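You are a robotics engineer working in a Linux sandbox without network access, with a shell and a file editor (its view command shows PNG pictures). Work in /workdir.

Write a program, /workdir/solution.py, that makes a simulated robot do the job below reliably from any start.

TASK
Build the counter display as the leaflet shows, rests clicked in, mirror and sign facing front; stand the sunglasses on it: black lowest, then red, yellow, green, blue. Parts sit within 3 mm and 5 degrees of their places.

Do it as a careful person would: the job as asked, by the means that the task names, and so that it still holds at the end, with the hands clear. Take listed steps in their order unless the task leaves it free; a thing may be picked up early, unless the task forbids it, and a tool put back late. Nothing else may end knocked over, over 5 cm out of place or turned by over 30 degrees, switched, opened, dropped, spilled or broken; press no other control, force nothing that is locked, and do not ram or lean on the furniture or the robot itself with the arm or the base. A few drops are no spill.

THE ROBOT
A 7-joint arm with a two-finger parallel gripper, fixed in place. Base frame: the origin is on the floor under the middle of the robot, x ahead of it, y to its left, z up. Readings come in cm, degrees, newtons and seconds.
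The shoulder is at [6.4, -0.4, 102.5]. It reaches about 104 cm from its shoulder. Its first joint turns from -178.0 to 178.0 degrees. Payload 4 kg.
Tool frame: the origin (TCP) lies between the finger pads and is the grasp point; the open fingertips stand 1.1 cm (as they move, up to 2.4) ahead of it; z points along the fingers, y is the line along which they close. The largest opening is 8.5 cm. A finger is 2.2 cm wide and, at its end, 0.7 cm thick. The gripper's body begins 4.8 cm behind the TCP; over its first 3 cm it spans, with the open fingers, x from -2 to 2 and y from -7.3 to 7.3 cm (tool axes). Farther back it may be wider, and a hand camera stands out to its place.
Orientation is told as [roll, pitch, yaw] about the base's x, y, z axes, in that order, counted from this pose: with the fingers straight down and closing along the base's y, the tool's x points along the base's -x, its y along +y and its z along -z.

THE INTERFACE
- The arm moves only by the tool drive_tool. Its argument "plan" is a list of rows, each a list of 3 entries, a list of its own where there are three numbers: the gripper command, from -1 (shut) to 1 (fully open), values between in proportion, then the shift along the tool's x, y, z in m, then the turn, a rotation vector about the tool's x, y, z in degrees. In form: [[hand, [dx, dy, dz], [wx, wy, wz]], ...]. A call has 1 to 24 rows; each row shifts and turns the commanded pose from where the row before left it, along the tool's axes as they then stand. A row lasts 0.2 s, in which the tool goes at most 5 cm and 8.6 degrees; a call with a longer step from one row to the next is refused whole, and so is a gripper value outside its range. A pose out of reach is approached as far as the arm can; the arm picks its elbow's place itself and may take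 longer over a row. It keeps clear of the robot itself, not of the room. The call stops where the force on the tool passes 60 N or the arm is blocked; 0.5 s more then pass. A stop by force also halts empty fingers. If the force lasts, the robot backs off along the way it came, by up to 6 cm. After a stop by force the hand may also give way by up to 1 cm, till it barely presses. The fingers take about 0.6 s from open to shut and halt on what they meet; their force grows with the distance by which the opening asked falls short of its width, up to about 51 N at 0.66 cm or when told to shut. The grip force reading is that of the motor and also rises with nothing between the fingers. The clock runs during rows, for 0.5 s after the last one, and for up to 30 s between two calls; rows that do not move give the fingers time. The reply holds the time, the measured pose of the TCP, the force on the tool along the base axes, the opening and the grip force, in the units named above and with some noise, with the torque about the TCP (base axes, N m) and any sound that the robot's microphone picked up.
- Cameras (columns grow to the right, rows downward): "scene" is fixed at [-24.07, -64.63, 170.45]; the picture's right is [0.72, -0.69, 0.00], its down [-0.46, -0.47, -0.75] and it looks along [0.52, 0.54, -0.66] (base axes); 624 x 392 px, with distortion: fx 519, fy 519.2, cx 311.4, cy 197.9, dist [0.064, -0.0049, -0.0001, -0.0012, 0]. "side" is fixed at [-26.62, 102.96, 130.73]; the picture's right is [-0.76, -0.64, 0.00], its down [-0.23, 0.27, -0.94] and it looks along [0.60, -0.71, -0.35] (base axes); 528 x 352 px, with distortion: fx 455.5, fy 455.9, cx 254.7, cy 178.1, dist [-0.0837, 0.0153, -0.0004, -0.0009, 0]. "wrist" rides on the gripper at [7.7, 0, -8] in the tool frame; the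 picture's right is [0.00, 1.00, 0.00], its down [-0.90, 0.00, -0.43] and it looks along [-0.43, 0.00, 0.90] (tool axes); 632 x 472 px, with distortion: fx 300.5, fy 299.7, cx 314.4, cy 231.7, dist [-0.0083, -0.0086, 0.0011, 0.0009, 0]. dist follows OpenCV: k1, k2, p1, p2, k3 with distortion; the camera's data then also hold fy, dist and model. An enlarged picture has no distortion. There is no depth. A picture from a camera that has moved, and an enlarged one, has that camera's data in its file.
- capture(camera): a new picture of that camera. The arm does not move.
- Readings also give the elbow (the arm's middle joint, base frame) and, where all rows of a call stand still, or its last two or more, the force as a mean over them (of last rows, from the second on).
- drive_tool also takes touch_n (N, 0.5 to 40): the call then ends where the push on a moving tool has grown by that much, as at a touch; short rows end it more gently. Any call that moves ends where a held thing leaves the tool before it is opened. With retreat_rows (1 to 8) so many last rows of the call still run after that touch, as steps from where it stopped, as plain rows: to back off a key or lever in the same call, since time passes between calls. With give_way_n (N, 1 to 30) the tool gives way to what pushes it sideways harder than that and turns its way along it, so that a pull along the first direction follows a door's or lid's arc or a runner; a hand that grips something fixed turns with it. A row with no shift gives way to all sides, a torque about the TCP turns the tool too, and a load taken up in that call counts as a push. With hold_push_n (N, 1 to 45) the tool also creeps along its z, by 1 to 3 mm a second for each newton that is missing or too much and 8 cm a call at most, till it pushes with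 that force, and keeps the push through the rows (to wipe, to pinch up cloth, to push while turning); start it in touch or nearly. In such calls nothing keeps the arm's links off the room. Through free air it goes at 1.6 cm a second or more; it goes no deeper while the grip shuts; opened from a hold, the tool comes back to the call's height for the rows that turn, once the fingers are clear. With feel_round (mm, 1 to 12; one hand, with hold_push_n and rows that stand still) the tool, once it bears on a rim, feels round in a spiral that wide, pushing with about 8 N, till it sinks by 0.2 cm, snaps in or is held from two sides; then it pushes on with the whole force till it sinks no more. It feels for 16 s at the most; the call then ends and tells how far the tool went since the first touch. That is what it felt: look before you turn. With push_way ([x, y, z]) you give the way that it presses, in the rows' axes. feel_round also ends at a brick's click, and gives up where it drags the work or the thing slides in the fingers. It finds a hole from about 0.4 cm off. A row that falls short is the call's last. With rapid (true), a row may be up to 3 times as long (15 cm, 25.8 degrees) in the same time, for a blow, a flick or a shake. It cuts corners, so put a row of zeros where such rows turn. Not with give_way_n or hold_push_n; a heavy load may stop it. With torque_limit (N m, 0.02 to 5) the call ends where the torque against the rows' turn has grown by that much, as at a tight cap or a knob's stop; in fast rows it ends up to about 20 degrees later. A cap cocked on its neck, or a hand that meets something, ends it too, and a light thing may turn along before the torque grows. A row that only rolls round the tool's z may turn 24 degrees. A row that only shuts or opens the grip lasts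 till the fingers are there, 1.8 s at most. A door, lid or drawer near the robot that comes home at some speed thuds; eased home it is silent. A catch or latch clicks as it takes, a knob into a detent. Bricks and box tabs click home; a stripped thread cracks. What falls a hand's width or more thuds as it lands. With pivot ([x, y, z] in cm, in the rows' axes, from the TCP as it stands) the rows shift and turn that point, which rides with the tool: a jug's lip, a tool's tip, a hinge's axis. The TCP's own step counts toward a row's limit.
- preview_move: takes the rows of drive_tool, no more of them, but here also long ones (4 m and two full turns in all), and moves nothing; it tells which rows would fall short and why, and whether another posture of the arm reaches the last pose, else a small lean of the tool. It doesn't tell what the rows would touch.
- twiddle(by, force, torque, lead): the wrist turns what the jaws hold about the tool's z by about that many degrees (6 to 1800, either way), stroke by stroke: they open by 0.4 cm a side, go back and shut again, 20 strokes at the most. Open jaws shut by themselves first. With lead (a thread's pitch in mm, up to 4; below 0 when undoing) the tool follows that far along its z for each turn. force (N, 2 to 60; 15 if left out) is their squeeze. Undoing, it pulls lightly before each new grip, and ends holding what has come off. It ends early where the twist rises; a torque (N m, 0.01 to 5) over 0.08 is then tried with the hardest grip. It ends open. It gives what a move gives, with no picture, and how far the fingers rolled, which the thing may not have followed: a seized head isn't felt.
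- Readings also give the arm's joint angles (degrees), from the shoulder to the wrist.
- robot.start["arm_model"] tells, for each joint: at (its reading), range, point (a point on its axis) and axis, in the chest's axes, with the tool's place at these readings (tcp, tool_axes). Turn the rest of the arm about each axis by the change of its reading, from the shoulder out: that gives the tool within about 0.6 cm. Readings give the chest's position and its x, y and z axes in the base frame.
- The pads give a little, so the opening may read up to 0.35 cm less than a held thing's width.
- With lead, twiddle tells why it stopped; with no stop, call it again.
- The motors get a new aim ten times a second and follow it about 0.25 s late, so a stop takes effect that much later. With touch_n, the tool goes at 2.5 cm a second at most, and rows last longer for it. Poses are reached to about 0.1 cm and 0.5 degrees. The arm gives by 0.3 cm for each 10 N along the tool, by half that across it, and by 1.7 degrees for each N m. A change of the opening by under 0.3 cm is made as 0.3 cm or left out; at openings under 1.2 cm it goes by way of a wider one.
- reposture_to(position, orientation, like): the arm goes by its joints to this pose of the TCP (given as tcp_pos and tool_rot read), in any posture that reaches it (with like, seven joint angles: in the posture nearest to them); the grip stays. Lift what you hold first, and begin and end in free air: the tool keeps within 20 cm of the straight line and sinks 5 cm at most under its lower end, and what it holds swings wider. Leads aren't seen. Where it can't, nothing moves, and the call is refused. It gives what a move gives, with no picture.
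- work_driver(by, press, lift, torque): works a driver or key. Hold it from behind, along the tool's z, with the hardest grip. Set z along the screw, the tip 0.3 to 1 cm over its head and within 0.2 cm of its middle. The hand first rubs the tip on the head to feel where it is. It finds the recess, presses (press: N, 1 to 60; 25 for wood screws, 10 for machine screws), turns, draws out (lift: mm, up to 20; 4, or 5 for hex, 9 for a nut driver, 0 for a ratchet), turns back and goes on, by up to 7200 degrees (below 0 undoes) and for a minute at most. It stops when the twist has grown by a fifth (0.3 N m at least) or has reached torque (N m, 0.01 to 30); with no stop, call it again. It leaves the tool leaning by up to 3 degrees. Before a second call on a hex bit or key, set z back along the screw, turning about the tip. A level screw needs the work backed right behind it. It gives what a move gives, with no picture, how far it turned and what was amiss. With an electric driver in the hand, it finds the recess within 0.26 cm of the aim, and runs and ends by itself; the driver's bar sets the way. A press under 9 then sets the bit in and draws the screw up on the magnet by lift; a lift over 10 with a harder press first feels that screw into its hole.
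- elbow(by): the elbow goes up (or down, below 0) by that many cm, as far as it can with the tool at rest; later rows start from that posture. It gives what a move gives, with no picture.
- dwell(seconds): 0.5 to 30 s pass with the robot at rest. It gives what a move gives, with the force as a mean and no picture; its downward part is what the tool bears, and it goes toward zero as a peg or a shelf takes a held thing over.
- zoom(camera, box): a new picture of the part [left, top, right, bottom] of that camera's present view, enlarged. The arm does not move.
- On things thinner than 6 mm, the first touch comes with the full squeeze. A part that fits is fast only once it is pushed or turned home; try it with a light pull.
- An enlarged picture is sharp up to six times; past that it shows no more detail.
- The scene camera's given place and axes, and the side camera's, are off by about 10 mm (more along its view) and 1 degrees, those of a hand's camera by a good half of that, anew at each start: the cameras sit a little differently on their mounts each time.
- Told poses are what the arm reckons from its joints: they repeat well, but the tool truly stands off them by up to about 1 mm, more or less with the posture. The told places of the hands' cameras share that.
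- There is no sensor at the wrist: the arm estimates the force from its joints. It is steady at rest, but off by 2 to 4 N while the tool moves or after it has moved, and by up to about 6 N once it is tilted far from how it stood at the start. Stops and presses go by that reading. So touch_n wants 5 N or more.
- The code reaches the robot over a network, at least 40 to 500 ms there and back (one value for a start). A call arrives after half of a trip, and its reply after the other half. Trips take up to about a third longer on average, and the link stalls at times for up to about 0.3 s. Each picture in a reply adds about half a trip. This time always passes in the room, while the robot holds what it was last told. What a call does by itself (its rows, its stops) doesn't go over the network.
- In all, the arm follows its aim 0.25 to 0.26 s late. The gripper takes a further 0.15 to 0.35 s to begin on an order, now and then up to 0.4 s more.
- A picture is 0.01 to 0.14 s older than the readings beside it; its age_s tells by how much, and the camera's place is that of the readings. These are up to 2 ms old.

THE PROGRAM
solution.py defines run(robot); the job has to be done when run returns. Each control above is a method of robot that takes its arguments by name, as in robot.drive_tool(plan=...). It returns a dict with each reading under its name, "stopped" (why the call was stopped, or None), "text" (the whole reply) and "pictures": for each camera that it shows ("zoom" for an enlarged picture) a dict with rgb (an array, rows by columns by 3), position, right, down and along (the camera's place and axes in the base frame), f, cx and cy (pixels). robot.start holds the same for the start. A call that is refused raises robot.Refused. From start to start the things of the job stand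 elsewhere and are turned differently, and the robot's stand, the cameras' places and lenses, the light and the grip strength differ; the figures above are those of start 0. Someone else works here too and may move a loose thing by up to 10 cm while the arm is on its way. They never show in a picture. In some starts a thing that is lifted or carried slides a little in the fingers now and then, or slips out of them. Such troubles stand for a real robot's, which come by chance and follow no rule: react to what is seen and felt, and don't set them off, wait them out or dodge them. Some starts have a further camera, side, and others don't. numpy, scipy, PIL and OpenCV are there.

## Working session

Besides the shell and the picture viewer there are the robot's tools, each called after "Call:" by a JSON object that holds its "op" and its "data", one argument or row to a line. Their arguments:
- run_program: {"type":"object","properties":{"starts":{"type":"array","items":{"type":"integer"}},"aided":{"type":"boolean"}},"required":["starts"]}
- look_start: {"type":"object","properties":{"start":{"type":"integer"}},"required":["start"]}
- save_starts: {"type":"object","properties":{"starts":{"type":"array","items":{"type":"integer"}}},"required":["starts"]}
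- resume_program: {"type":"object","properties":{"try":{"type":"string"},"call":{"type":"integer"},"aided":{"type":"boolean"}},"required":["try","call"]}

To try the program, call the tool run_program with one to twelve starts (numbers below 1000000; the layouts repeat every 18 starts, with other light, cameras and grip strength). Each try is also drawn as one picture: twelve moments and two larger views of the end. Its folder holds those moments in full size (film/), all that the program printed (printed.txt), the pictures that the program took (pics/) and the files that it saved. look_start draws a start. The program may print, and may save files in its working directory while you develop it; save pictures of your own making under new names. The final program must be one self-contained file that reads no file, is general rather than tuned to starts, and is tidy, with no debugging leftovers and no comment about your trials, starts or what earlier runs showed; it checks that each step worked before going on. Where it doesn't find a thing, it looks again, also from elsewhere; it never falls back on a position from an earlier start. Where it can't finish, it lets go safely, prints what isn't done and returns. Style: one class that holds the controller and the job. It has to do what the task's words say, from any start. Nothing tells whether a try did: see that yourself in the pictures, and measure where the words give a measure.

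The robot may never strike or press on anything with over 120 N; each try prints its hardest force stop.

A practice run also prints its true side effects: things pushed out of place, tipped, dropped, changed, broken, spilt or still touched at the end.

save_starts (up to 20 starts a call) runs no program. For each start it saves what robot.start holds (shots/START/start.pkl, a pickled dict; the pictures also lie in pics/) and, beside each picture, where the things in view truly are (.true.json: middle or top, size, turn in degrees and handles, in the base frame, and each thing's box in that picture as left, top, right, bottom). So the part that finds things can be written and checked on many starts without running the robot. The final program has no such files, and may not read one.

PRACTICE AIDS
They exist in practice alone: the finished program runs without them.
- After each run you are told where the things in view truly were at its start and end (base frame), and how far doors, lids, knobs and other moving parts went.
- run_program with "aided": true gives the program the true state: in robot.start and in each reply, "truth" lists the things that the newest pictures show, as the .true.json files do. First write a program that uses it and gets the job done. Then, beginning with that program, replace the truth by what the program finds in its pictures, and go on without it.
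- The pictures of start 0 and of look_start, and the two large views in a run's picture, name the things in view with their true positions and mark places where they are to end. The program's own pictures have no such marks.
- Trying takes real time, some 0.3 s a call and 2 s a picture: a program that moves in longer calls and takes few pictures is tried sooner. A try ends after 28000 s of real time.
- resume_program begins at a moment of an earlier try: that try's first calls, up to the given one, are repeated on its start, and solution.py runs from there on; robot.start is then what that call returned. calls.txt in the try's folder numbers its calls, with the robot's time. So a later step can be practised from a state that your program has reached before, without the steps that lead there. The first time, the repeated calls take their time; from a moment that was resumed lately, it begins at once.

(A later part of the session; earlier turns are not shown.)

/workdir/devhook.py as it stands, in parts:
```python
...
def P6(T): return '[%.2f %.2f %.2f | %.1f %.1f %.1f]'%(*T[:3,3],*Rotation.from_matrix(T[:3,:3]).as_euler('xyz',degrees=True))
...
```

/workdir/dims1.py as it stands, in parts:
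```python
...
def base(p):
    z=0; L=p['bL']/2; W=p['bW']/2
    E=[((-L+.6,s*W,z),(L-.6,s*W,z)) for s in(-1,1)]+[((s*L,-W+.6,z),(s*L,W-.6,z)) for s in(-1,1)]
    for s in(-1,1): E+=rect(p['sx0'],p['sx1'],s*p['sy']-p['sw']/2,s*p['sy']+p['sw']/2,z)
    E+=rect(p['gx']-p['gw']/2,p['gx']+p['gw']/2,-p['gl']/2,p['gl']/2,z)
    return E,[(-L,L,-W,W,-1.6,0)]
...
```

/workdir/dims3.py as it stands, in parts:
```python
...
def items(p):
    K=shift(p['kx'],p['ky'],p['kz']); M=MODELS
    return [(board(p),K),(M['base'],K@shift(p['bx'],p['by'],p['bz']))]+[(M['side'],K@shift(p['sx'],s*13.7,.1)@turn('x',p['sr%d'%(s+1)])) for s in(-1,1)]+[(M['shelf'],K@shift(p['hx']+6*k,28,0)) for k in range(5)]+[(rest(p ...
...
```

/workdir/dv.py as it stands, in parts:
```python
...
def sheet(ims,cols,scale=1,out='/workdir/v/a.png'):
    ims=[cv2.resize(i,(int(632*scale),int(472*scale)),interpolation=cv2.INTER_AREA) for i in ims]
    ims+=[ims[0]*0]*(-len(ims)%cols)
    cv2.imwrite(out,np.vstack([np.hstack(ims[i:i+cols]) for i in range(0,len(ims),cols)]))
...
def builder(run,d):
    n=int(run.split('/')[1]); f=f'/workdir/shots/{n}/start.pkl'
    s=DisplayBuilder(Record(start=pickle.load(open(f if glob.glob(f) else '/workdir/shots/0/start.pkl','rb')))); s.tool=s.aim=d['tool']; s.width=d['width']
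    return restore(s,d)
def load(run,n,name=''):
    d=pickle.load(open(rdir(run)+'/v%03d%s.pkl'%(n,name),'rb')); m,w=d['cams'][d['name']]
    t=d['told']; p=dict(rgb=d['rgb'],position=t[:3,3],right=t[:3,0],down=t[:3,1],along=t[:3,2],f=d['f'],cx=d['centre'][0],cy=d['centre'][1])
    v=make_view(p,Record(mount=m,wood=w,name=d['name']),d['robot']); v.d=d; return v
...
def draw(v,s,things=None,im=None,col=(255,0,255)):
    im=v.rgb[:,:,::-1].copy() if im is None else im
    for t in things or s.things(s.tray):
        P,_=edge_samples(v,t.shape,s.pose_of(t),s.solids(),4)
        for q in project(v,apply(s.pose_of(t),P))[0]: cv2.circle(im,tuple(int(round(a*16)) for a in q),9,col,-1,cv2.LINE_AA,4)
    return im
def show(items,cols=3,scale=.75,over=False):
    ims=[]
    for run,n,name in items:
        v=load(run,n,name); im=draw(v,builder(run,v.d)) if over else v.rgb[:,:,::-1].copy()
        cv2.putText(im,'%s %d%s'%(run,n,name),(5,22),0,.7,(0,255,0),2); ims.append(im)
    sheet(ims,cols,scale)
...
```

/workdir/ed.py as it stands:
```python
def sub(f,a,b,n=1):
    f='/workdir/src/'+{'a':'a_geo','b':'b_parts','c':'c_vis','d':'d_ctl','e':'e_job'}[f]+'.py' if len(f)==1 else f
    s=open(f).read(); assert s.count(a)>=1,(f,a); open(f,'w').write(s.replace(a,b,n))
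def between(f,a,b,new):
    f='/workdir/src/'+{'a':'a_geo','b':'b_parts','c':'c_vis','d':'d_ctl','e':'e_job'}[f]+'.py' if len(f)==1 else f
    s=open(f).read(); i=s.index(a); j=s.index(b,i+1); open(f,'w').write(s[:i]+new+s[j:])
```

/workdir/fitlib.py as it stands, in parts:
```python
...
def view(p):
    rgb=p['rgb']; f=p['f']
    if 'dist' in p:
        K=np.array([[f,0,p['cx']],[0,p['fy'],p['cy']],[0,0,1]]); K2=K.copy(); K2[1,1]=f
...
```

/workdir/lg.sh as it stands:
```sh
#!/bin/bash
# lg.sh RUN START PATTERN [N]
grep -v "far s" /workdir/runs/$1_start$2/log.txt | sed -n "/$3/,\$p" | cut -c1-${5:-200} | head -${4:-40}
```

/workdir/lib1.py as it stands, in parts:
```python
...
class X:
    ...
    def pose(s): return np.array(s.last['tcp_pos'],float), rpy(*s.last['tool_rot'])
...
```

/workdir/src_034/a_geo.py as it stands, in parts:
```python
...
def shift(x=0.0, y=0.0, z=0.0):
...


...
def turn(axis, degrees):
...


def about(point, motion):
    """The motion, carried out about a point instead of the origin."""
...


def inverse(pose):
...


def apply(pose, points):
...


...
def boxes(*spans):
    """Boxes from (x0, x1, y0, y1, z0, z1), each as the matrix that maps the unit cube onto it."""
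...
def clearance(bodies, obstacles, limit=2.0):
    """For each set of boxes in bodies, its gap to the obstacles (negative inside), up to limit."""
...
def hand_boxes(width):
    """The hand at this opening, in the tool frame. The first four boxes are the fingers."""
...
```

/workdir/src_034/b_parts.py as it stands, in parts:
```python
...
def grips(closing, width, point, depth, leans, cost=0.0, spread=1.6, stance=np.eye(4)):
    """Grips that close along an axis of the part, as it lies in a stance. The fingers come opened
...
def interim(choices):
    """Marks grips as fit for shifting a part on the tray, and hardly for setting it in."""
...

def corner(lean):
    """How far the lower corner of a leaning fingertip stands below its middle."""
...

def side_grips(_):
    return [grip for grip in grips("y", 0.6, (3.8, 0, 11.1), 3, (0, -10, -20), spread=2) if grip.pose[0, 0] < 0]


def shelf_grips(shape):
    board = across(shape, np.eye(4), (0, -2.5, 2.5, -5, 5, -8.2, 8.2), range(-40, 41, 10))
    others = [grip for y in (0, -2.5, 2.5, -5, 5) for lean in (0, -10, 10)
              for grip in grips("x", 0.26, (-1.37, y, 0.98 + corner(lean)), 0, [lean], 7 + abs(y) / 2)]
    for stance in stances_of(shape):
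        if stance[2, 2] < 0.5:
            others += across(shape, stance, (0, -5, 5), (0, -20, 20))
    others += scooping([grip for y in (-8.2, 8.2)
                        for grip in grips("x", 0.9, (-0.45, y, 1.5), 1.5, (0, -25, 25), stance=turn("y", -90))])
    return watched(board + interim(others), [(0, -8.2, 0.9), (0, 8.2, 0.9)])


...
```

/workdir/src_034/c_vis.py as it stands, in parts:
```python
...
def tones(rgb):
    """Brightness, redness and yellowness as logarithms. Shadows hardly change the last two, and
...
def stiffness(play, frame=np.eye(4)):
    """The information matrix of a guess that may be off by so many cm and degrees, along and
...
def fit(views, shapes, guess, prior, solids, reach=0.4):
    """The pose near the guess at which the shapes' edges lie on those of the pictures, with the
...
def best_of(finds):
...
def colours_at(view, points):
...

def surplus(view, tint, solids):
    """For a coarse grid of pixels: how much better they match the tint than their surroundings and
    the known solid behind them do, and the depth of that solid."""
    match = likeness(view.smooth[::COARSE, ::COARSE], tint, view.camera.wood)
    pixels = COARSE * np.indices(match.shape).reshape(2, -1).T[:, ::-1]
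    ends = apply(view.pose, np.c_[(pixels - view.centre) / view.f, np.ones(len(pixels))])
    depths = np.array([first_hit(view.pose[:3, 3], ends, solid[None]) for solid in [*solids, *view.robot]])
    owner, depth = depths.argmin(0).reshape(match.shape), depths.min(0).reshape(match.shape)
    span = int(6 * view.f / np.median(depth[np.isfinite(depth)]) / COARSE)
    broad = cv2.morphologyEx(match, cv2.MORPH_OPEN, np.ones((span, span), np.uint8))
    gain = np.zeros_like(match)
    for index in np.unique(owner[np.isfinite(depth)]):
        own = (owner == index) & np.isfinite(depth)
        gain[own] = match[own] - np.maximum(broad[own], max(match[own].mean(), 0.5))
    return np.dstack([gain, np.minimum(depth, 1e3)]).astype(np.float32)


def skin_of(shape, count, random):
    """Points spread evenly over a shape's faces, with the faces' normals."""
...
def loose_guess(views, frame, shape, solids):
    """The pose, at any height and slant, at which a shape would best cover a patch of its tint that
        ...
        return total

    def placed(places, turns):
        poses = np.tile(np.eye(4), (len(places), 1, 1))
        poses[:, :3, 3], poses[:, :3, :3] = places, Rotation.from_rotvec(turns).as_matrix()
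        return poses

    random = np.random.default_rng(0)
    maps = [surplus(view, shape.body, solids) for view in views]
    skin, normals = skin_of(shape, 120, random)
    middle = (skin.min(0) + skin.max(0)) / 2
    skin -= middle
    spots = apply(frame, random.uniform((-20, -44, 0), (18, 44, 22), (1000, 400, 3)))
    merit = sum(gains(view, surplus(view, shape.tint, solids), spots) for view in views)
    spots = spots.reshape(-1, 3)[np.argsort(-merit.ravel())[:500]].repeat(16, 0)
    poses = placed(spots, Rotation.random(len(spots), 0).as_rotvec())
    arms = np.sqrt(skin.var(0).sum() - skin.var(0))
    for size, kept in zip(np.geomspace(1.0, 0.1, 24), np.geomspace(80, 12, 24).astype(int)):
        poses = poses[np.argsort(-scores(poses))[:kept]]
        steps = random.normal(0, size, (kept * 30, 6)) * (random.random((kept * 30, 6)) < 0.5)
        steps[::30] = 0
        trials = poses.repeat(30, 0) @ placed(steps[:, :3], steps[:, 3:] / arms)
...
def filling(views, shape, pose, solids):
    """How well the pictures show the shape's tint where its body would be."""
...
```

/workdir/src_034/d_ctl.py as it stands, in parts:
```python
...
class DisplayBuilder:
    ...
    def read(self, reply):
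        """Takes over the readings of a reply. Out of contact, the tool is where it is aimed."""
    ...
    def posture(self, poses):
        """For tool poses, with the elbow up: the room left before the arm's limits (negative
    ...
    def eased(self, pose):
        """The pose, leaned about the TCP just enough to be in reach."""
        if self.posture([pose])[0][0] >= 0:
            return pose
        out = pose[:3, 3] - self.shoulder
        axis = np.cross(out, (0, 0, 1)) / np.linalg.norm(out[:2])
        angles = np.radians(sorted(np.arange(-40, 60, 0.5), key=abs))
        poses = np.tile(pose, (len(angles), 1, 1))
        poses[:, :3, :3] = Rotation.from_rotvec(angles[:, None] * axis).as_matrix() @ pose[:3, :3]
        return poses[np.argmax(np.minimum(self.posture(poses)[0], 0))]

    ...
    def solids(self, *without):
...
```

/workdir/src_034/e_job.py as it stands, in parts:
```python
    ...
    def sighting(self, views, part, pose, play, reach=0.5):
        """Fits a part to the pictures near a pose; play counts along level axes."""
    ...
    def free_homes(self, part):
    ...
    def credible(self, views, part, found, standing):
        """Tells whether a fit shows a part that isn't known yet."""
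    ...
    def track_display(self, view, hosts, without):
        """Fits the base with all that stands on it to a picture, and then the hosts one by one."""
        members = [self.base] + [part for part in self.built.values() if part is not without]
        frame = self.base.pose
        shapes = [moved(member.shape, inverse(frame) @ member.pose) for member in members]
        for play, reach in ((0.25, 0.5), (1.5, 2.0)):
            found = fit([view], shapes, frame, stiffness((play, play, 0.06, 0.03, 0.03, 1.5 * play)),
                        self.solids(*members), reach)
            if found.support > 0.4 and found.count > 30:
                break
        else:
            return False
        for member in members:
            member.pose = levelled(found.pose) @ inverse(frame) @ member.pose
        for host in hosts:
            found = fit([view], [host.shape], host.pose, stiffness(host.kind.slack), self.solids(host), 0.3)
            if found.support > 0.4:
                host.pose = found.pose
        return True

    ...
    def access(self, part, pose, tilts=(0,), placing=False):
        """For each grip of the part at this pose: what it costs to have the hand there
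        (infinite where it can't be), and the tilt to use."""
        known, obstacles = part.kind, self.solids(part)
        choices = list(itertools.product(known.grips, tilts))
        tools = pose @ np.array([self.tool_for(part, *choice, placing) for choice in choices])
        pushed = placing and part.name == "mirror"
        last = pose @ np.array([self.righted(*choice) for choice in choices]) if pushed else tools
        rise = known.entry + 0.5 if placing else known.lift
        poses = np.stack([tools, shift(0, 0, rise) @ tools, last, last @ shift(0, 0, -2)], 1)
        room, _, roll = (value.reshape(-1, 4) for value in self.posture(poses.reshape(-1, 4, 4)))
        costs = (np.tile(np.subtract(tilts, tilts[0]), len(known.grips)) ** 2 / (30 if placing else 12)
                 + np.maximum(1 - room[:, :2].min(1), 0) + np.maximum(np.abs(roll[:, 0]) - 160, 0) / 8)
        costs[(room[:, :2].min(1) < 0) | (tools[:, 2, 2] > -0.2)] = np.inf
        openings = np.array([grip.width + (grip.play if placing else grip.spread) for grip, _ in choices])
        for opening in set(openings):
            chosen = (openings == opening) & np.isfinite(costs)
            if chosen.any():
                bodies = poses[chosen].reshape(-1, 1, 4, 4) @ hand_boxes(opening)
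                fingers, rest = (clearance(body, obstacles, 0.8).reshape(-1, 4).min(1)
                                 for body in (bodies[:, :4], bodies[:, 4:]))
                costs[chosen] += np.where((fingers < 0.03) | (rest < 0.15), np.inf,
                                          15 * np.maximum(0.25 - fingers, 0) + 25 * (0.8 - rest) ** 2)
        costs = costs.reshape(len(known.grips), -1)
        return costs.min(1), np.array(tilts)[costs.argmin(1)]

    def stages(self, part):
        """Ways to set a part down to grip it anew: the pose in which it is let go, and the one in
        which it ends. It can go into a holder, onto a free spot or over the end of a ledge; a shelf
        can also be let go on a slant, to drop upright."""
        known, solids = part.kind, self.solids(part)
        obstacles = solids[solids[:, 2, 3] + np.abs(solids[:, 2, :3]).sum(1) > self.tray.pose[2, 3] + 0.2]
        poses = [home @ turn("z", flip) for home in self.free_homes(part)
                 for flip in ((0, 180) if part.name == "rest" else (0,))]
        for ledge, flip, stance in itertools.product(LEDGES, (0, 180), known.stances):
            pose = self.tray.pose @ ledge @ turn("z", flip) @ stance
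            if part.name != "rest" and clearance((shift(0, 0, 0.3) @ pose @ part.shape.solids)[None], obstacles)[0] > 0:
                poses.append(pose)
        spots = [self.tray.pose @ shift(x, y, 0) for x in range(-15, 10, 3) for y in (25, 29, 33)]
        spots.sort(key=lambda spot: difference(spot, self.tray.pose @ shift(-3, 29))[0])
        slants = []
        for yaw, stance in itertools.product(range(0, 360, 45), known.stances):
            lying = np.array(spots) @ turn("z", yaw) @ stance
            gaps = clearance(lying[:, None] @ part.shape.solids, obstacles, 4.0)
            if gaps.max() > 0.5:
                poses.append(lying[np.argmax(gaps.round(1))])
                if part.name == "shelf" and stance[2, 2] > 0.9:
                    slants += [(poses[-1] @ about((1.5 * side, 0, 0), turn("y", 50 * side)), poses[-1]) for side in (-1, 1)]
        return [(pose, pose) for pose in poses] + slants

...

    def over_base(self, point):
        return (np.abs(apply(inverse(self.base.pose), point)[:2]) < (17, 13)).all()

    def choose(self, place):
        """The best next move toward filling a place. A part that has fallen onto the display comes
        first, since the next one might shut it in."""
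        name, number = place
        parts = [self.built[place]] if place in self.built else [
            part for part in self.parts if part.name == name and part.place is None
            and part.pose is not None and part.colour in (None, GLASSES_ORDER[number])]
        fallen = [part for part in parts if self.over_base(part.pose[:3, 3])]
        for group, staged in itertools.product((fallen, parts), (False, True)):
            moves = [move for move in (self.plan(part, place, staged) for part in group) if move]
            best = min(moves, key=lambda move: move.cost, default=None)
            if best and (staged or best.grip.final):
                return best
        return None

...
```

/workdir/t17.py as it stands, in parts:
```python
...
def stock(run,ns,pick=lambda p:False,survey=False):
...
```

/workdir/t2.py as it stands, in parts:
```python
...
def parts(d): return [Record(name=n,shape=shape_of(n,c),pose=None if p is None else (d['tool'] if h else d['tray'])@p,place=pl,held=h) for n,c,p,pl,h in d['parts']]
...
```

```bash
cd /workdir && sed -n '247,316p;379,438p' runs/034_start33/log.txt | grep -v "far s\|   v[0-9]\|^MOVE" | cut -c1-140 | head -90
```

```text
   seen rest True 0.87/0.86 194 [0.02 -0.03 -0.16 | -0.1 0.2 0.0] TRUE[-0.04 -0.09  0.01] y-49 t90
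   seen rest True 0.88/0.84 194 [0.04 -0.01 -0.02 | -0.1 0.0 -0.0] TRUE[-0.05 -0.1  -0.03] y-49 t90
   picked True w 2.81 F [ 0.7  1.1 -1.3]
   held True 0.66/0.24 0.71/0.52 154  [0.04 -0.04 0.07 | 0.1 0.0 0.2] TRUE[0.13 0.02 0.01] y90 t0
   held True 0.72/0.65 0.72/0.68 190  [0.01 -0.02 0.02 | 0.1 0.2 0.1] TRUE[ 0.12 -0.03  0.08] y90 t1
   lowered left 0.32 F [-1.4  1.9  7.1] lat [-0.06  0.02]
   ! t445.4 [38.95, -25.06, 94.82] [1.4, 0.6, 1.8] w 3.67 ['out of reach, approached as far as the arm can: row 6 (row 6: joint 4 at it']
   ! t450.3 [36.74, -25.11, 94.59] [0.3, 0.6, 0.7] w 3.67 ['out of reach, approached as far as the arm can: row 18 (row 18: joint 4 at ']
   ! t453.3 [37.15, -24.18, 94.98] [1.1, 1.1, 1.1] w 3.67 ['out of reach, approached as far as the arm can: row 10 (row 10: joint 4 at ']
STOCK True 3 v59
   ! t456.1 [39.05, -24.39, 92.9] [0.4, 1.6, 0.0] w 2.77 ['out of reach, approached as far as the arm can: row 7 (row 7: joint 4 at it']
   picked False w 2.77 F [0.4 1.6 0. ]
   ! t457.1 [39.12, -24.46, 93.08] [1.2, 1.5, 2.1] w 2.77 ['out of reach, approached as far as the arm can: row 2 (row 2: joint 4 at it']
   ! t459.1 [39.34, -24.87, 93.78] [0.1, 0.4, 1.3] w 2.77 ['out of reach, approached as far as the arm can: row 6 (row 6: joint 4 at it']
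   ! t461.5 [37.63, -25.19, 94.49] [-0.1, 1.7, 1.8] w 2.77 ['out of reach, approached as far as the arm can: row 7 (row 7: joint 4 at it']
   ! t464.0 [37.87, -24.56, 94.67] [1.9, 1.4, 0.1] w 2.77 ['out of reach, approached as far as the arm can: row 7 (row 7: joint 4 at it']
STOCK True 3 v62
   ! t466.2 [39.41, -24.8, 92.95] [-0.7, 1.0, 2.2] w 2.77 ['out of reach, approached as far as the arm can: row 6 (row 6: joint 4 at it']
   picked False w 2.77 F [-0.7  1.   2.2]
   ! t468.3 [39.42, -25.02, 93.27] [0.7, 1.0, 0.6] w 2.77 ['out of reach, approached as far as the arm can: row 2 (row 2: joint 4, 5 at']
   ! t470.4 [39.65, -25.45, 93.72] [1.6, 0.7, 0.6] w 2.77 ['out of reach, approached as far as the arm can: row 7 (row 7: joint 4, 5 at']
   ! t475.2 [30.13, -26.73, 97.99] [-0.2, -0.1, -1.3] w 2.77 ['out of reach, approached as far as the arm can: row 1']
STOCK True 3 v65
   seen rest True 0.57/0.45 225 [-0.02 0.06 -0.00 | -0.0 0.0 -1.7] TRUE[ 0.12 -0.02  0.05] y87 t0
   picked True w 1.19 F [-0.2  0.9 -0.9]
   disp True 0.75 947 [-0.10 -0.25 0.00 | 0.0 0.0 0.1] TRUE[ 0.19 -0.07 -0.11] y-90 t0
   held True 0.45/0.33 0.70/0.63 113  [-0.20 0.04 0.11 | 0.1 -0.8 0.1] TRUE[ 0.16 -0.03 -0.09] y-90 t0
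   disp True 0.71 801 [-0.00 0.03 0.01 | 0.0 0.0 0.0] TRUE[ 0.2  -0.11 -0.11] y-90 t0
   held True 0.72/0.66 0.71/0.64 125  [0.02 0.01 0.00 | 0.0 0.0 -0.0] TRUE[ 0.21 -0.09 -0.08] y-90 t1
   lowered left 0.15 F [-0.1  0.1  6. ] lat [ 0.04 -0.02]
   ! t513.2 [59.22, 12.5, 90.76] [-5.4, 0.2, 30.8] w 1.19 ['heard: snap']
   press True F [-4.8 -0.1 31.8] dz -0.13
   disp True 0.71 1004 [0.01 -0.04 -0.01 | 0.0 0.0 -0.2] TRUE[ 0.1  -0.05 -0.1 ] y-90 t0
   seated True 0.59/0.56 284 [-0.01 0.01 0.03 | -0.1 0.4 -0.0] TRUE[ 0.1  -0.06  0.  ] y-90 t0
   seen rest True 0.79/0.75 232 [-0.01 -0.58 0.00 | -13.9 0.1 -0.1] 
   picked False w 4.36 F [ 0.2  0.6 -0.5]
   seen rest True 0.71/0.68 226 [0.02 0.03 0.08 | -0.2 0.0 0.0] 
   seen rest True 0.71/0.68 228 [-0.00 0.01 0.03 | 0.1 -0.2 -0.0] 
   picked True w 2.81 F [-0.7  1.2  0.3]
   ! t779.9 [37.53, -25.37, 79.86] [2.0, 3.8, 1.0] w 2.81 ['out of reach, approached as far as the arm can: row 1']
   held True 0.56/0.47 0.58/0.49 165  [0.03 -0.00 -0.05 | -0.2 0.1 0.3] 
   held True 0.54/0.49 0.55/0.50 208  [0.01 -0.01 -0.01 | -0.1 -0.1 0.3] 
   ! t796.4 [37.72, -25.02, 77.31] [0.2, 2.1, 0.7] w 2.81 ['stopped in row 4: it sank and bears again, or is held from two sides; the c']
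   lowered left 0.33 F [ 0.1 -0.5 -1.1] lat [0.14 0.37]
STOCK True 3 v93
   seen rest True 0.64/0.57 225 [-0.02 0.01 -0.00 | -0.0 0.0 -0.4] 
   picked True w 1.19 F [-0.1  1.5 -1. ]
   disp True 0.46 858 [0.12 0.15 0.00 | 0.0 0.0 -0.1] TRUE[ 0.16  0.54 -0.12] y-90 t0
   held True 0.31/0.21 0.69/0.63 120  [-0.21 0.04 0.17 | 0.0 -0.2 0.2] 
   disp True 0.58 631 [0.01 -0.02 -0.03 | 0.0 0.0 0.0] TRUE[ 0.16  0.56 -0.08] y-90 t0
   held True 0.70/0.62 0.71/0.62 124  [0.03 0.00 -0.01 | -0.0 -0.0 0.1] 
   lowered left 0.77 F [ 0.8 -1.3  8.5] lat [-0.16  0.22]
   disp True 0.59 629 [-0.03 0.04 -0.02 | 0.0 0.0 -0.1] TRUE[ 0.1   0.54 -0.05] y-90 t0
   held True 0.71/0.66 0.73/0.68 126  [-0.00 0.01 -0.01 | -0.0 0.1 0.1] 
   lowered left 0.80 F [ 2.1 -0.1  8.1] lat [-0.16  0.16]
   disp True 0.47 825 [-0.01 0.19 -0.04 | 0.0 0.0 -0.0] TRUE[ 0.1   0.34 -0.02] y-90 t0
   held True 0.58/0.37 0.59/0.45 97  [0.01 0.01 -0.00 | -0.0 -0.0 0.0] 
   disp True 0.72 628 [0.02 0.38 0.03 | 0.0 0.0 0.1] TRUE[ 0.08 -0.04 -0.05] y-90 t0
   held True 0.70/0.61 0.71/0.63 130  [0.00 -0.01 -0.01 | -0.1 -0.0 0.0] 
   lowered left 0.23 F [ 0.1 -2.5  1. ] lat [0.04 0.01]
   ! t902.7 [64.04, 13.04, 93.41] [-5.1, -1.6, 22.4] w 1.19 ['heard: snap']
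   press True F [-4.9 -4.5 23.6] dz -0.13
   disp True 0.71 806 [0.06 0.00 0.07 | 0.0 0.0 -0.0] TRUE[ 0.11 -0.04 -0.11] y-90 t0
   seated True 0.57/0.51 285 [0.00 -0.00 0.04 | -0.1 -0.5 0.2] 
```

```bash
cd /workdir && sed -n '247,292p' runs/034_start33/log.txt | grep "   v[0-9]" | cut -c1-100; awk '$1>=291 && $1<=306' runs/034_start33/moves.txt | cut -c1-130; python3 -c "
import pickle; s=pickle.load(open('shots/0/start.pkl','rb')); print(s['arm_model']['range'])"; grep -c "out of reach" runs/034_start*/log.txt | tr '\n' ' ' | sed 's#runs/034_start##g; s#/log.txt##g'
```

```text
   v53 t396 c277 q [-34  36  24 109 -51  53 -47] w 4.36
   v54 t399 c279 q [-34  42  20 110 -58  46 -43] w 4.36
   v55 t411 c284 q [ -68   60    2  137 -116   74 -164] w 2.81
   v56 t413 c288 q [ -67   63    2  136 -118   75 -162] w 2.81
   v57 t445 c301 q [-103   75  -23  145 -101   79 -121] w 3.67
   v58 t450 c303 q [-119   78  -36  145  -99   58  -29] w 3.67
   v59 t453 c305 q [-122   90  -40  145  -99   54   19] w 3.67
   v60 t459 c309 q [-129  100  -63  145 -133   28   64] w 2.77
   v61 t462 c311 q [-133   96  -66  145 -136   22   68] w 2.77
   v62 t464 c313 q [-134  102  -65  145 -132   22   78] w 2.77
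   v63 t470 c317 q [-129   99  -76  145 -176   22  115] w 2.77
   v64 t475 c320 q [-135   34  -87  120 -171  -41   46] w 2.77
   v65 t478 c322 q [ -56   19  -61  113 -135  -62  -26] w 2.77
   v66 t483 c325 q [ -42   37  -15   95 -168  -49   21] w 2.77
291 drive_ 2 touch_n t415.0 [43.57, -25.46, 78.6] [-1.2, 65.0, 179.0] F [0.1, -1.1, 1.2] w 2.81 
292 drive_ 2 t416.0 [43.62, -25.5, 78.6] [0.4, 64.8, -180.0] F [0.7, 1.1, 0.5] w 2.81 
293 drive_ 2 t417.0 [43.59, -25.41, 78.58] [-0.6, 64.6, 179.1] F [0.3, 1.3, -0.7] w 2.81 
294 drive_ 6 touch_n t418.7 [43.57, -25.41, 77.77] [-0.2, 64.9, 179.5] F [-0.5, 0.9, 0.9] w 2.81 stopped in row 5: the force on th
295 drive_ 4 hold_push_n feel_round push_way t436.0 [43.53, -25.44, 77.7] [2.0, 66.4, 177.6] F [-1.1, 3.2, 6.4] w 2.81 
296 drive_ 2 t437.0 [43.53, -25.44, 77.71] [2.0, 66.4, 177.6] F [0.6, 3.1, 0.4] w 2.81 
297 drive_ 2 t438.5 [43.51, -25.44, 77.61] [1.0, 66.1, 176.6] F [1.0, 0.7, 0.0] w 3.67 
298 drive_ 11 touch_n t441.5 [38.99, -25.07, 79.63] [32.4, 75.1, -153.5] F [1.8, 1.1, 0.4] w 3.67 
299 drive_ 5 t443.1 [38.95, -25.07, 84.6] [83.8, 75.7, -103.7] F [1.5, 1.2, 1.0] w 3.67 
300 drive_ 24 t445.4 [38.95, -25.06, 94.82] [109.5, 69.8, -79.1] F [1.4, 0.6, 1.8] w 3.67 
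302 drive_ 24 t450.3 [36.74, -25.11, 94.59] [94.9, -22.7, -98.4] F [0.3, 0.6, 0.7] w 3.67 
304 drive_ 24 t453.3 [37.15, -24.18, 94.98] [111.7, -61.6, -116.7] F [1.1, 1.1, 1.1] w 3.67 
306 drive_ 24 t456.1 [39.05, -24.39, 92.9] [108.9, -77.4, -115.9] F [0.4, 1.6, 0.0] w 2.77 
[[-175.0, 175.0], [-126.0, 126.0], [-175.0, 175.0], [2.0, 145.0], [-175.0, 175.0], [-117.0, 117.0], [-175.0, 175.0]]
19:0 21:0 23:0 25:0 26:0 28:0 30:0 31:0 32:1 33:13 34:0 35:8 
```

```bash
cd /workdir && grep "MOVE.*rest\|MOVE.*mirror" runs/034_start35/log.txt | cut -c1-220 | tail -9; ./lg.sh 034 35 "MOVE t5[0-3].*rest" 200 150 | grep -v "   v[0-9]\|^MOVE\|disp" | head -42
```

```text
MOVE t393 c226 rest 1 from [-8.95 -38.04 0.92 | -0.0 0.0 -0.3] grip 1.2 [-0.8   0.    0.85] dir [ 0.  0. -1.] cam [ 1. -0.  0.] tilts 0 0 cost 0.0 
MOVE t442 c256 rest 2 from [-2.96 -38.02 0.92 | -0.0 -0.0 -0.3] grip 1.2 [-0.8   0.    0.85] dir [ 0.  0. -1.] cam [ 1. -0.  0.] tilts 0 0 cost 0.0 
MOVE t481 c280 rest 3 from [9.05 -38.03 0.91 | -0.0 -0.1 -0.2] grip 1.2 [-0.8   0.    0.85] dir [ 0.  0. -1.] cam [ 1. -0.  0.] tilts 0 0 cost 2.4 
MOVE t530 c311 rest 4 from [6.07 -38.31 1.00 | -23.2 -90.0 82.2] grip 2.8 [0.33 0.   0.7 ] dir [-0.98  0.   -0.21] cam [ 0. -0. -1.] tilts 0 0 cost 23.6 stage [-15.00 -38.00 0.90 | 0.0 0.0 180.0]
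MOVE t537 c313 rest 4 from [5.78 -37.88 1.00 | 85.3 -90.0 -15.6] grip 2.8 [0.33 0.   0.7 ] dir [-0.98  0.   -0.21] cam [ 0. -0. -1.] tilts 0 0 cost 23.6 stage [-15.00 -38.00 0.90 | 0.0 0.0 180.0]
MOVE t593 c343 rest 4 from [-14.85 -38.06 0.93 | -0.0 0.0 -179.0] grip 1.2 [-0.8   0.    0.85] dir [ 0.  0. -1.] cam [ 1. -0.  0.] tilts 0 0 cost 0.0 
MOVE t611 c351 rest 4 from [-14.85 -38.06 0.93 | -0.0 0.0 -179.0] grip 1.2 [-0.8   0.    0.85] dir [ 0.  0. -1.] cam [ 1. -0.  0.] tilts 0 0 cost 0.0 
MOVE t637 c361 rest 4 from [-14.97 -38.04 0.90 | -0.0 0.0 -179.6] grip 1.2 [-0.8   0.    0.85] dir [ 0.  0. -1.] cam [ 1. -0.  0.] tilts 0 0 cost 0.0 
MOVE t726 c415 mirror 0 from [14.32 -28.55 0.13 | -0.2 -0.4 -0.7] grip 0.3 [ 0.   -3.   10.25] dir [ 0.  0. -1.] cam [-0. -1.  0.] tilts 0 8 cost 3.2 
   seen rest True 0.68/0.63 263 [0.01 0.47 -0.22 | 10.7 0.0 -0.0] 
   picked False w 4.4 F [ 0.2 -1.2 -0.9]
   seen rest True 0.74/0.69 226 [0.02 0.04 -0.01 | 1.2 0.1 -0.0] 
   seen rest True 0.73/0.69 235 [0.01 -0.00 0.05 | 0.1 -0.2 0.0] 
   picked True w 2.81 F [ 0.8 -2.  -1.5]
   held True 0.52/0.34 0.71/0.65 177  [0.24 0.05 -0.17 | -0.1 -1.2 -0.1] 
   held True 0.71/0.68 0.72/0.67 218  [0.01 0.00 0.01 | -0.0 -0.1 0.1] 
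   lowered left 0.32 F [-1.  -0.3  0.1] lat [-0.08  0.04]
   ! t587.3 [39.63, -21.15, 86.3] [0.5, -4.3, -2.4] w 3.69 ['out of reach, approached as far as the arm can: row 6 (row 6: joint 4, 5 at']
   ! t590.3 [39.18, -21.43, 87.79] [1.2, -4.2, -0.9] w 3.69 ['out of reach, approached as far as the arm can: row 7 (row 7: joint 4, 5 at']
   ! t593.1 [39.79, -20.66, 88.52] [2.2, -4.2, -1.6] w 3.69 ['out of reach, approached as far as the arm can: row 6 (row 6: joint 4 at it']
STOCK True 3 v64
   ! t596.0 [40.92, -20.82, 87.81] [1.8, -4.4, -2.3] w 2.81 ['out of reach, approached as far as the arm can: row 6 (row 6: joint 4 at it']
   picked False w 2.81 F [ 1.8 -4.4 -2.3]
   ! t600.9 [41.35, -21.63, 94.37] [1.6, -3.8, -1.9] w 2.81 ['out of reach, approached as far as the arm can: row 4 (row 4: joint 4, 5 at']
   ! t603.6 [38.08, -22.12, 94.76] [2.9, -4.7, -1.6] w 2.81 ['out of reach, approached as far as the arm can: row 6 (row 6: joint 4, 5 at']
   ! t611.2 [38.62, -20.8, 95.12] [1.0, -4.4, -1.0] w 2.81 ['out of reach, approached as far as the arm can: row 12 (row 12: joint 4 at ']
STOCK True 3 v67
   ! t614.7 [40.14, -20.82, 92.98] [2.7, -5.5, -0.6] w 2.81 ['out of reach, approached as far as the arm can: row 6 (row 6: joint 4 at it']
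   picked False w 2.81 F [ 2.7 -5.5 -0.6]
STOCK True 3 v70
   seen rest True 0.66/0.58 230 [-0.04 0.00 0.00 | 0.0 -0.1 -0.6] 
   picked True w 1.2 F [ 0.6 -1.6 -1.4]
   held True 0.53/0.34 0.74/0.68 130  [-0.18 -0.03 0.11 | -0.1 -0.4 -0.1] 
   held True 0.70/0.63 0.71/0.66 144  [-0.00 0.01 0.01 | -0.0 -0.1 0.0] 
   lowered left 0.19 F [-0.5 -0.1  1.4] lat [-0.    0.03]
   ! t674.6 [69.05, 17.76, 93.48] [-7.4, -2.5, 29.4] w 1.2 ['heard: snap']
   press True F [-8.9 -1.4 30.1] dz -0.13
   seated True 0.56/0.46 322 [0.01 0.02 0.04 | -0.2 0.1 -0.4] 
   seen sign True 0.86/0.78 131 [0.01 0.07 0.00 | -0.0 0.0 -0.0] TRUE[ 0.07 -0.1  -0.  ] y-90 t0
   picked True w 0.28 F [ 0.4 -0.5 -2. ]
   held True 0.80/0.75 0.83/0.78 163  [-0.12 0.05 0.10 | 0.8 0.3 0.3] TRUE[ 0.05 -0.13 -0.01] y-90 t0
   held True 0.81/0.73 0.83/0.76 179  [-0.01 -0.01 0.02 | 0.0 0.0 -0.1] TRUE[ 0.12 -0.03 -0.04] y-91 t1
   lowered left -0.11 F [0.4 1.1 2.1] lat [0.05 0.  ]
   seated True 0.81/0.79 224 [0.05 -0.03 -0.07 | 0.1 0.3 -0.0] TRUE[ 0.15  0.02 -0.1 ] y-90 t0
   seen mirror True 0.85/0.61 149 [0.42 0.02 -0.00 | 0.0 -0.5 0.5] TRUE[-0.06 -0.   -0.02] y-90 t0
   picked True w 0.28 F [ 1.1 -1.3 -1.3]
   held True 0.70/0.59 0.73/0.65 325  [0.02 -0.03 0.03 | 0.0 -0.2 -0.2] TRUE[ 0.06  0.02 -0.01] y-90 t9
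   held True 0.72/0.65 0.73/0.65 344  [-0.18 0.12 0.06 | 0.5 0.6 0.1] TRUE[ 0.1  -0.   -0.09] y-90 t8
   wipe y False calls 433 452
   threaded False left 3.52 F [0.1 0.2 1.3] lat [ 0.54 -0.55]
   held True 0.73/0.64 0.72/0.64 342  [0.01 0.02 0.03 | 0.2 -0.0 -0.1] TRUE[ 0.11  0.02 -0.14] y-90 t8
```

```bash
cd /workdir && awk '$1>=28 && $1<=36' runs/034_start25/moves.txt | cut -c1-160; ./lg.sh 034 25 "MOVE" 14 170; cat > t.py <<'EOF'
exec(open('/workdir/dv.py').read())
show([('034/25',n,'') for n in (9,10,11,12)],2,.9)
for t in load('034/25',10).d['truth']:
    if 'side' in t['name']: print({k:v for k,v in t.items()})
EOF
python3 t.py
```

```text
28 drive_ 2 t79.6 [48.81, 31.18, 85.62] [0.2, -0.1, -0.1] F [0.0, -0.5, -1.0] w 0.6 
29 drive_ 5 touch_n t81.5 [48.84, 31.19, 87.54] [0.2, -0.1, -0.1] F [0.5, -0.9, -2.0] w 0.6 
30 drive_ 5 t83.2 [49.98, 25.71, 89.35] [0.1, 0.2, 0.3] F [-0.4, 0.9, -1.1] w 0.0 stopped in row 5: the held thing left the tool; th
31 drive_ 2 t85.0 [49.98, 25.71, 89.35] [0.1, 0.2, 0.3] F [-0.4, 1.1, -0.9] w 3.0 
32 drive_ 4 t86.5 [49.97, 25.65, 94.39] [0.1, 0.2, 0.3] F [1.8, -1.7, -2.8] w 3.0 
33 drive_ 7 t88.6 [50.62, 16.78, 98.09] [21.9, -4.6, -1.6] F [0.5, -1.2, -1.5] w 3.0 
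35 drive_ 8 t91.7 [39.53, 25.78, 98.1] [0.4, -32.1, -0.5] F [1.4, 0.0, -0.1] w 3.0 
MOVE t68 c24 side 0 from [-0.20 13.69 0.14 | -0.1 -0.1 -0.0] grip 0.6 [3.8 0.  9.6] dir [ 0.  0. -1.] cam [-1.  0.  0.] tilts 0 0 cost 0.0 
   v8 t74 c26 q [ 18  41 -32  80  23  66 126] w 2.6
   seen side True 0.76/0.58 182 [-0.03 -0.03 -0.00 | 0.1 0.0 -0.1] TRUE[ 0.11  0.   -0.03] y-90 t0
   picked True w 0.6 F [ 0.5 -0.9 -2. ]
   ! t83.2 [49.98, 25.71, 89.35] [-0.4, 0.9, -1.1] w 0.0 ['stopped in row 5: the held thing left the tool; the commanded pose is now t']
   v9 t89 c34 q [-27  29 -50  97   3  52 160] w 3.0
   v10 t92 c36 q [ 37  10 -22 120  48  43  88] w 3.0
   v11 t94 c38 q [ 40  50 -21  48  32 100 126] w 3.0
  stock not side False 0.12/0.08 660 [0.11 0.19 0.01 | -0.0 0.0 -0.9] 
STOCK False 3 v11
  stock side  None 
   v12 t123 c41 q [ 25  19  39  92  -3  76 -78] w 3.0
   v13 t127 c43 q [  70   22   28   80    8   83 -134] w 3.0
   v14 t132 c45 q [-62   7  -3 112 -24  66  67] w 3.0
{'name': 'stepped side', 'centre': [46.0, 20.6, 76.8], 'size': [0.6, 26.0, 18.6], 'yaw': -128.0, 'tilt': 90, 'foot_top_z': [76.5, 77.1]}
{'name': 'stepped side', 'centre': [45.1, 3.8, 84.3], 'size': [0.6, 26.0, 18.6], 'yaw': -90.0, 'tilt': 0, 'foot_top_z': [75.0, 93.6]}
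```

View /workdir/v/a.png

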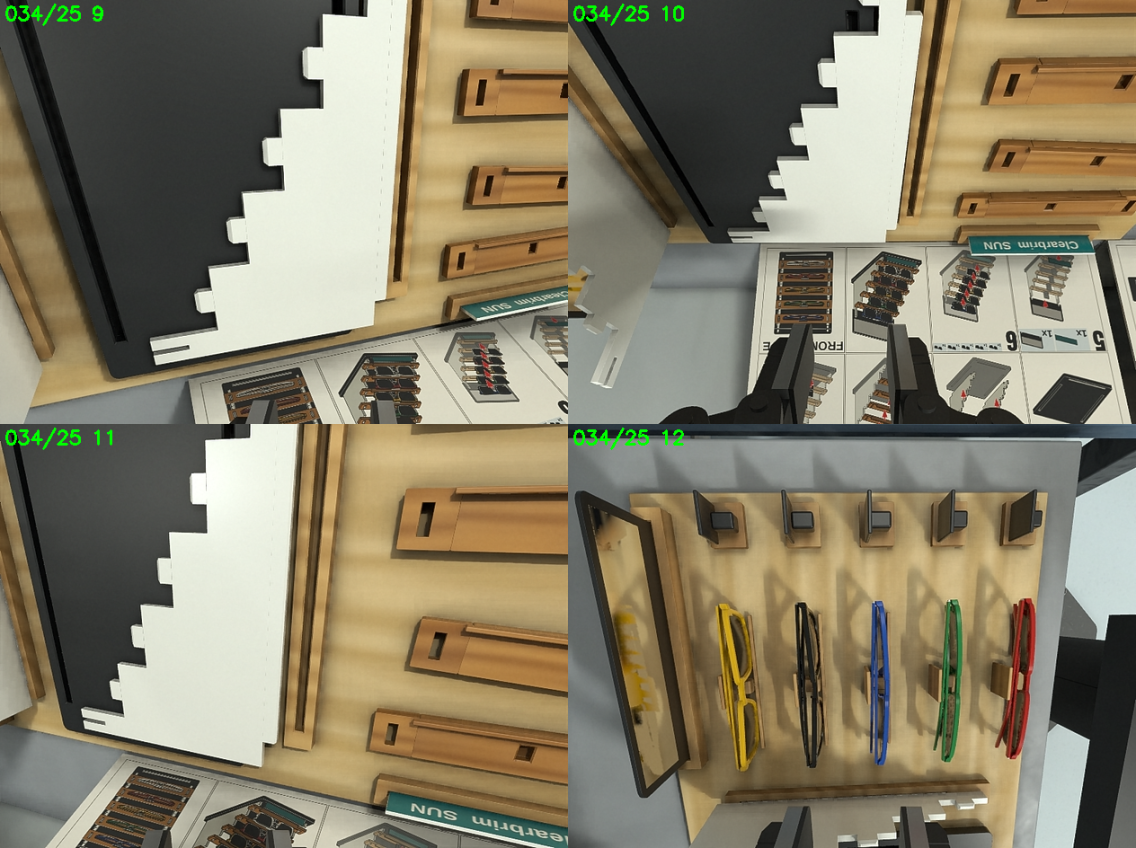

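```bash
cd /workdir && cat > /tmp/p.py <<'EOF'
from ed import *
between('b','def side_grips','def shelf_grips','''def side_grips(_):
    """By its faces or, where it has fallen flat, between its back edge and a step or the post."""
    faces = [grip for grip in grips("y", 0.6, (3.8, 0, 11.1), 3, (0, -10, -20), spread=2) if grip.pose[0, 0] < 0]
    edges = [grip for width, z, cost in ((6.8, 12.6, 0), (2.0, 17.0, 4)) for lean in (15, 28, 42) for face in (-1, 1)
             for grip in grips("x", width, (13 - width / 2, -face * z, corner(lean) - 0.2), 0, [face * lean],
                               cost, 1.2, turn("x", 90 * face))]
    return faces + interim(edges)


''')
sub('c','def surplus(view, tint, solids):','def surplus(view, tint, solids, breadth):')
sub('c','''    """For a coarse grid of pixels: how much better they match the tint than their surroundings and
    the known solid behind them do, and the depth of that solid."""''','''    """For a coarse grid of pixels: how much better they match the tint than their surroundings of
    this breadth and the known solid behind them do, and the depth of that solid."""''')
sub('c','span = int(6 * view.f','span = int(breadth * view.f')
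sub('c','''    maps = [surplus(view, shape.body, solids) for view in views]
    skin, normals = skin_of(shape, 120, random)
''','''    skin, normals = skin_of(shape, 120, random)
    breadth = max(6, np.median(np.ptp(skin, axis=0)))
    maps = [surplus(view, shape.body, solids, breadth) for view in views]
''')
sub('c','surplus(view, shape.tint, solids), spots','surplus(view, shape.tint, solids, breadth), spots')
sub('d','''        return poses[np.argmax(np.minimum(self.posture(poses)[0], 0))]''','''        too_flat = poses[:, 2, 2] > max(pose[2, 2], -0.5) + 1e-6
        return poses[np.argmax(np.minimum(self.posture(poses)[0], 0) - 100 * too_flat)]''')
between('e','        for play, reach in ((0.25, 0.5), (1.5, 2.0)):','        for member in members:','''        cover = self.solids(*members)
        near, wide = (stiffness((play, play, 0.06, 0.03, 0.03, 1.5 * play)) for play in (0.25, 1.5))
        found = fit([view], shapes, frame, near, cover, 0.5)
        if found.support < 0.62:
            finds = [found, fit([view], shapes, frame, wide, cover, 2.0)]
            finds += [fit([view], shapes, found.pose @ shift(x, y), near, cover, 0.4)
                      for x, y in ((0, 0.6), (0, -0.6), (0.6, 0), (-0.6, 0))]
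            best = best_of(finds)
            found = best if best.support > found.support + 0.05 else found
        if found.support < 0.4 or found.count < 30:
            return False
''')
between('e','        openings = np.array([grip.width','        costs = costs.reshape(len(known','''        wrists = tools[:, :2, 3] - (self.hand_length + 5) * tools[:, :2, 2] - self.shoulder[:2]
        costs += np.maximum(30 - np.linalg.norm(wrists, axis=1), 0) / 2
        sizes = np.array([(grip.width, grip.play if placing else grip.spread) for grip, _ in choices])
        for width, extra in np.unique(sizes, axis=0):
            chosen = (sizes == (width, extra)).all(1) & np.isfinite(costs)
            if chosen.any():
                bodies = poses[chosen].reshape(-1, 1, 4, 4) @ hand_boxes(width + extra)
                fingers, rest = (clearance(body, obstacles, 0.8).reshape(-1, 4).min(1)
                                 for body in (bodies[:, :4], bodies[:, 4:]))
                shut = clearance(tools[chosen, None] @ hand_boxes(width)[:4], obstacles, 0.8)
                costs[chosen] += np.where((fingers < 0.03) | (rest < 0.15) | (shut < 0.02), np.inf,
                                          15 * np.maximum(0.25 - np.minimum(fingers, shut + 0.1), 0) + 25 * (0.8 - rest) ** 2)
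''')
sub('e','''        poses = [home @ turn("z", flip) for home in self.free_homes(part)
                 for flip in ((0, 180) if part.name == "rest" else (0,))]''','''        middle = (0.6 * (part.name == "side"), 0, 0)
        poses = [home @ about(middle, turn("z", flip)) for home in self.free_homes(part)
                 for flip in ((0, 180) if part.name in ("rest", "side") else (0,))]''')
between('e','    def over_base','    def choose','''    def in_the_way(self, part):
        """Tells whether a part reaches into the room that the display takes."""
        room = self.base.pose @ boxes((-14.5, 14.5, -10, 10, 0, 30))
        return clearance((part.pose @ part.shape.solids)[None], room)[0] < 0

''')
sub('e','if self.over_base(part.pose[:3, 3])]','if self.in_the_way(part)]')
EOF
cp -r src src_tmp; python3 /tmp/p.py; cat > t.py <<'EOF'
exec(open('/workdir/t17.py').read())
s,V,ch=stock('034/25',(9,10,11))
for place in (('side',0),):
    m=s.choose(place)
    print(m and (m.cost,m.grip.width,m.grip.pose[:3,2],m.grip.pose[:3,0],m.place,None if m.place else P6(inverse(s.tray.pose)@m.stage)))
EOF
python3 t.py; cat t8.py | head -40; cat pl.py | head -30
```

```text
034/25 False 21s
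   none side None
(np.float64(1.8681984514273182), 0.6, array([ 0.,  0., -1.]), array([-1.,  0.,  0.]), ('side', 0), None)
exec(open('/workdir/pl.py').read())
for run,t in [('019/1',54)]+[('028/%d'%n,0) for n in (2,4,5,9,11,14,15,17,7,10)]:
    s=state(run,t); t0=time.time()
    print(run,' | '.join(x for x in go(s) if x[:2] in('re','NO') or (x[:2]=='sh' and run[4:] in ('7','10'))),'%.0fs'%(time.time()-t0))
import time
exec(open('/workdir/dv.py').read())
def desc(m):
    g=m.grip; d=g.pose[:3,2]; l=np.degrees(np.arctan2(d[0]+d[1],-d[2]))
    return '%s y%.0f l%.0f c%s t%d/%d $%.0f%s'%(m.part.name[:2],g.contact[1],l,'+-'[int(g.pose[0,0]+g.pose[1,0]<0)],m.pick_tilt,m.place_tilt,m.cost,'' if m.place else '>stage w%.1f'%g.width)
def go(s):
    out=[]
    for place in PLACES:
        if place in s.built: continue
        for _ in range(4):
            m=s.choose(place)
            if not m: out.append('NONE %s'%(place,)); p=[p for p in s.parts if p.name==place[0] and p.place is None and p.colour in(None,GLASSES_ORDER[place[1]])][0]; break
            out.append(desc(m)); p=m.part
            if m.place: break
            p.pose=m.outcome
        p.pose=s.seat(place); p.place=place; s.built[place]=p
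    return out
if __name__=='__main__' and 'pl.py' in sys.argv[0]:
  for n in map(int,sys.argv[1:]):
    t=time.time(); print(n,' | '.join(go(nominal(n))),'%.1fs'%(time.time()-t))
```

```bash
cd /workdir && cat > t.py <<'EOF'
exec(open('/workdir/t17.py').read())
run='034/25'; V=[load(run,n) for n in (9,10,11)]; s=builder(run,V[-1].d)
for v in V: v.camera=s.wrist; v.pose=v.told@s.wrist.mount
p=s.parts[0]; p.pose=None
true=s.tray.pose@shift(1.0,12.4,1.9)@turn('x',90)
f=s.sighting(V,p,true,(.6,.6,.6,6,6,6),.8); print('true',P6(inverse(s.tray.pose)@f.pose),f.support,f.weakest,f.count,filling(V,p.shape,f.pose,s.solids(s.tray)[len(s.room):]),s.credible(V,p,f,s.solids(s.tray)[len(s.room):]))
g=loose_guess(V,s.tray.pose,p.shape,s.solids()); print(P6(inverse(s.tray.pose)@g))
ims=[]
for v in V:
    m=surplus(v,p.shape.body,s.solids(),18)[...,0]; ims.append(cv2.cvtColor(np.uint8(128+127*m),cv2.COLOR_GRAY2BGR))
p.pose=g; ims+=[draw(v,s,[p]) for v in V]
sheet(ims,3,.6)
print([ (tones(colours_at(v,apply(f.pose,[(8,0,5),(0,0,3)])))-s.wrist.wood).round(2) for v in V])
EOF
python3 t.py
```

```text
true [0.79 12.34 1.88 | 89.7 -0.0 -0.7] 0.7607022309979743 0.6809513866154706 845 1.0 True
[-3.05 4.11 1.64 | -95.2 -5.2 -24.3]
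[array([[ 0.56, -0.02, -0.3 ],
       [ 0.59, -0.01, -0.31]], dtype=float32), array([[ 0.55, -0.02, -0.3 ],
       [ 0.58, -0.02, -0.31]], dtype=float32), array([[ 0.55, -0.01, -0.3 ],
       [ 0.58, -0.01, -0.31]], dtype=float32)]
```

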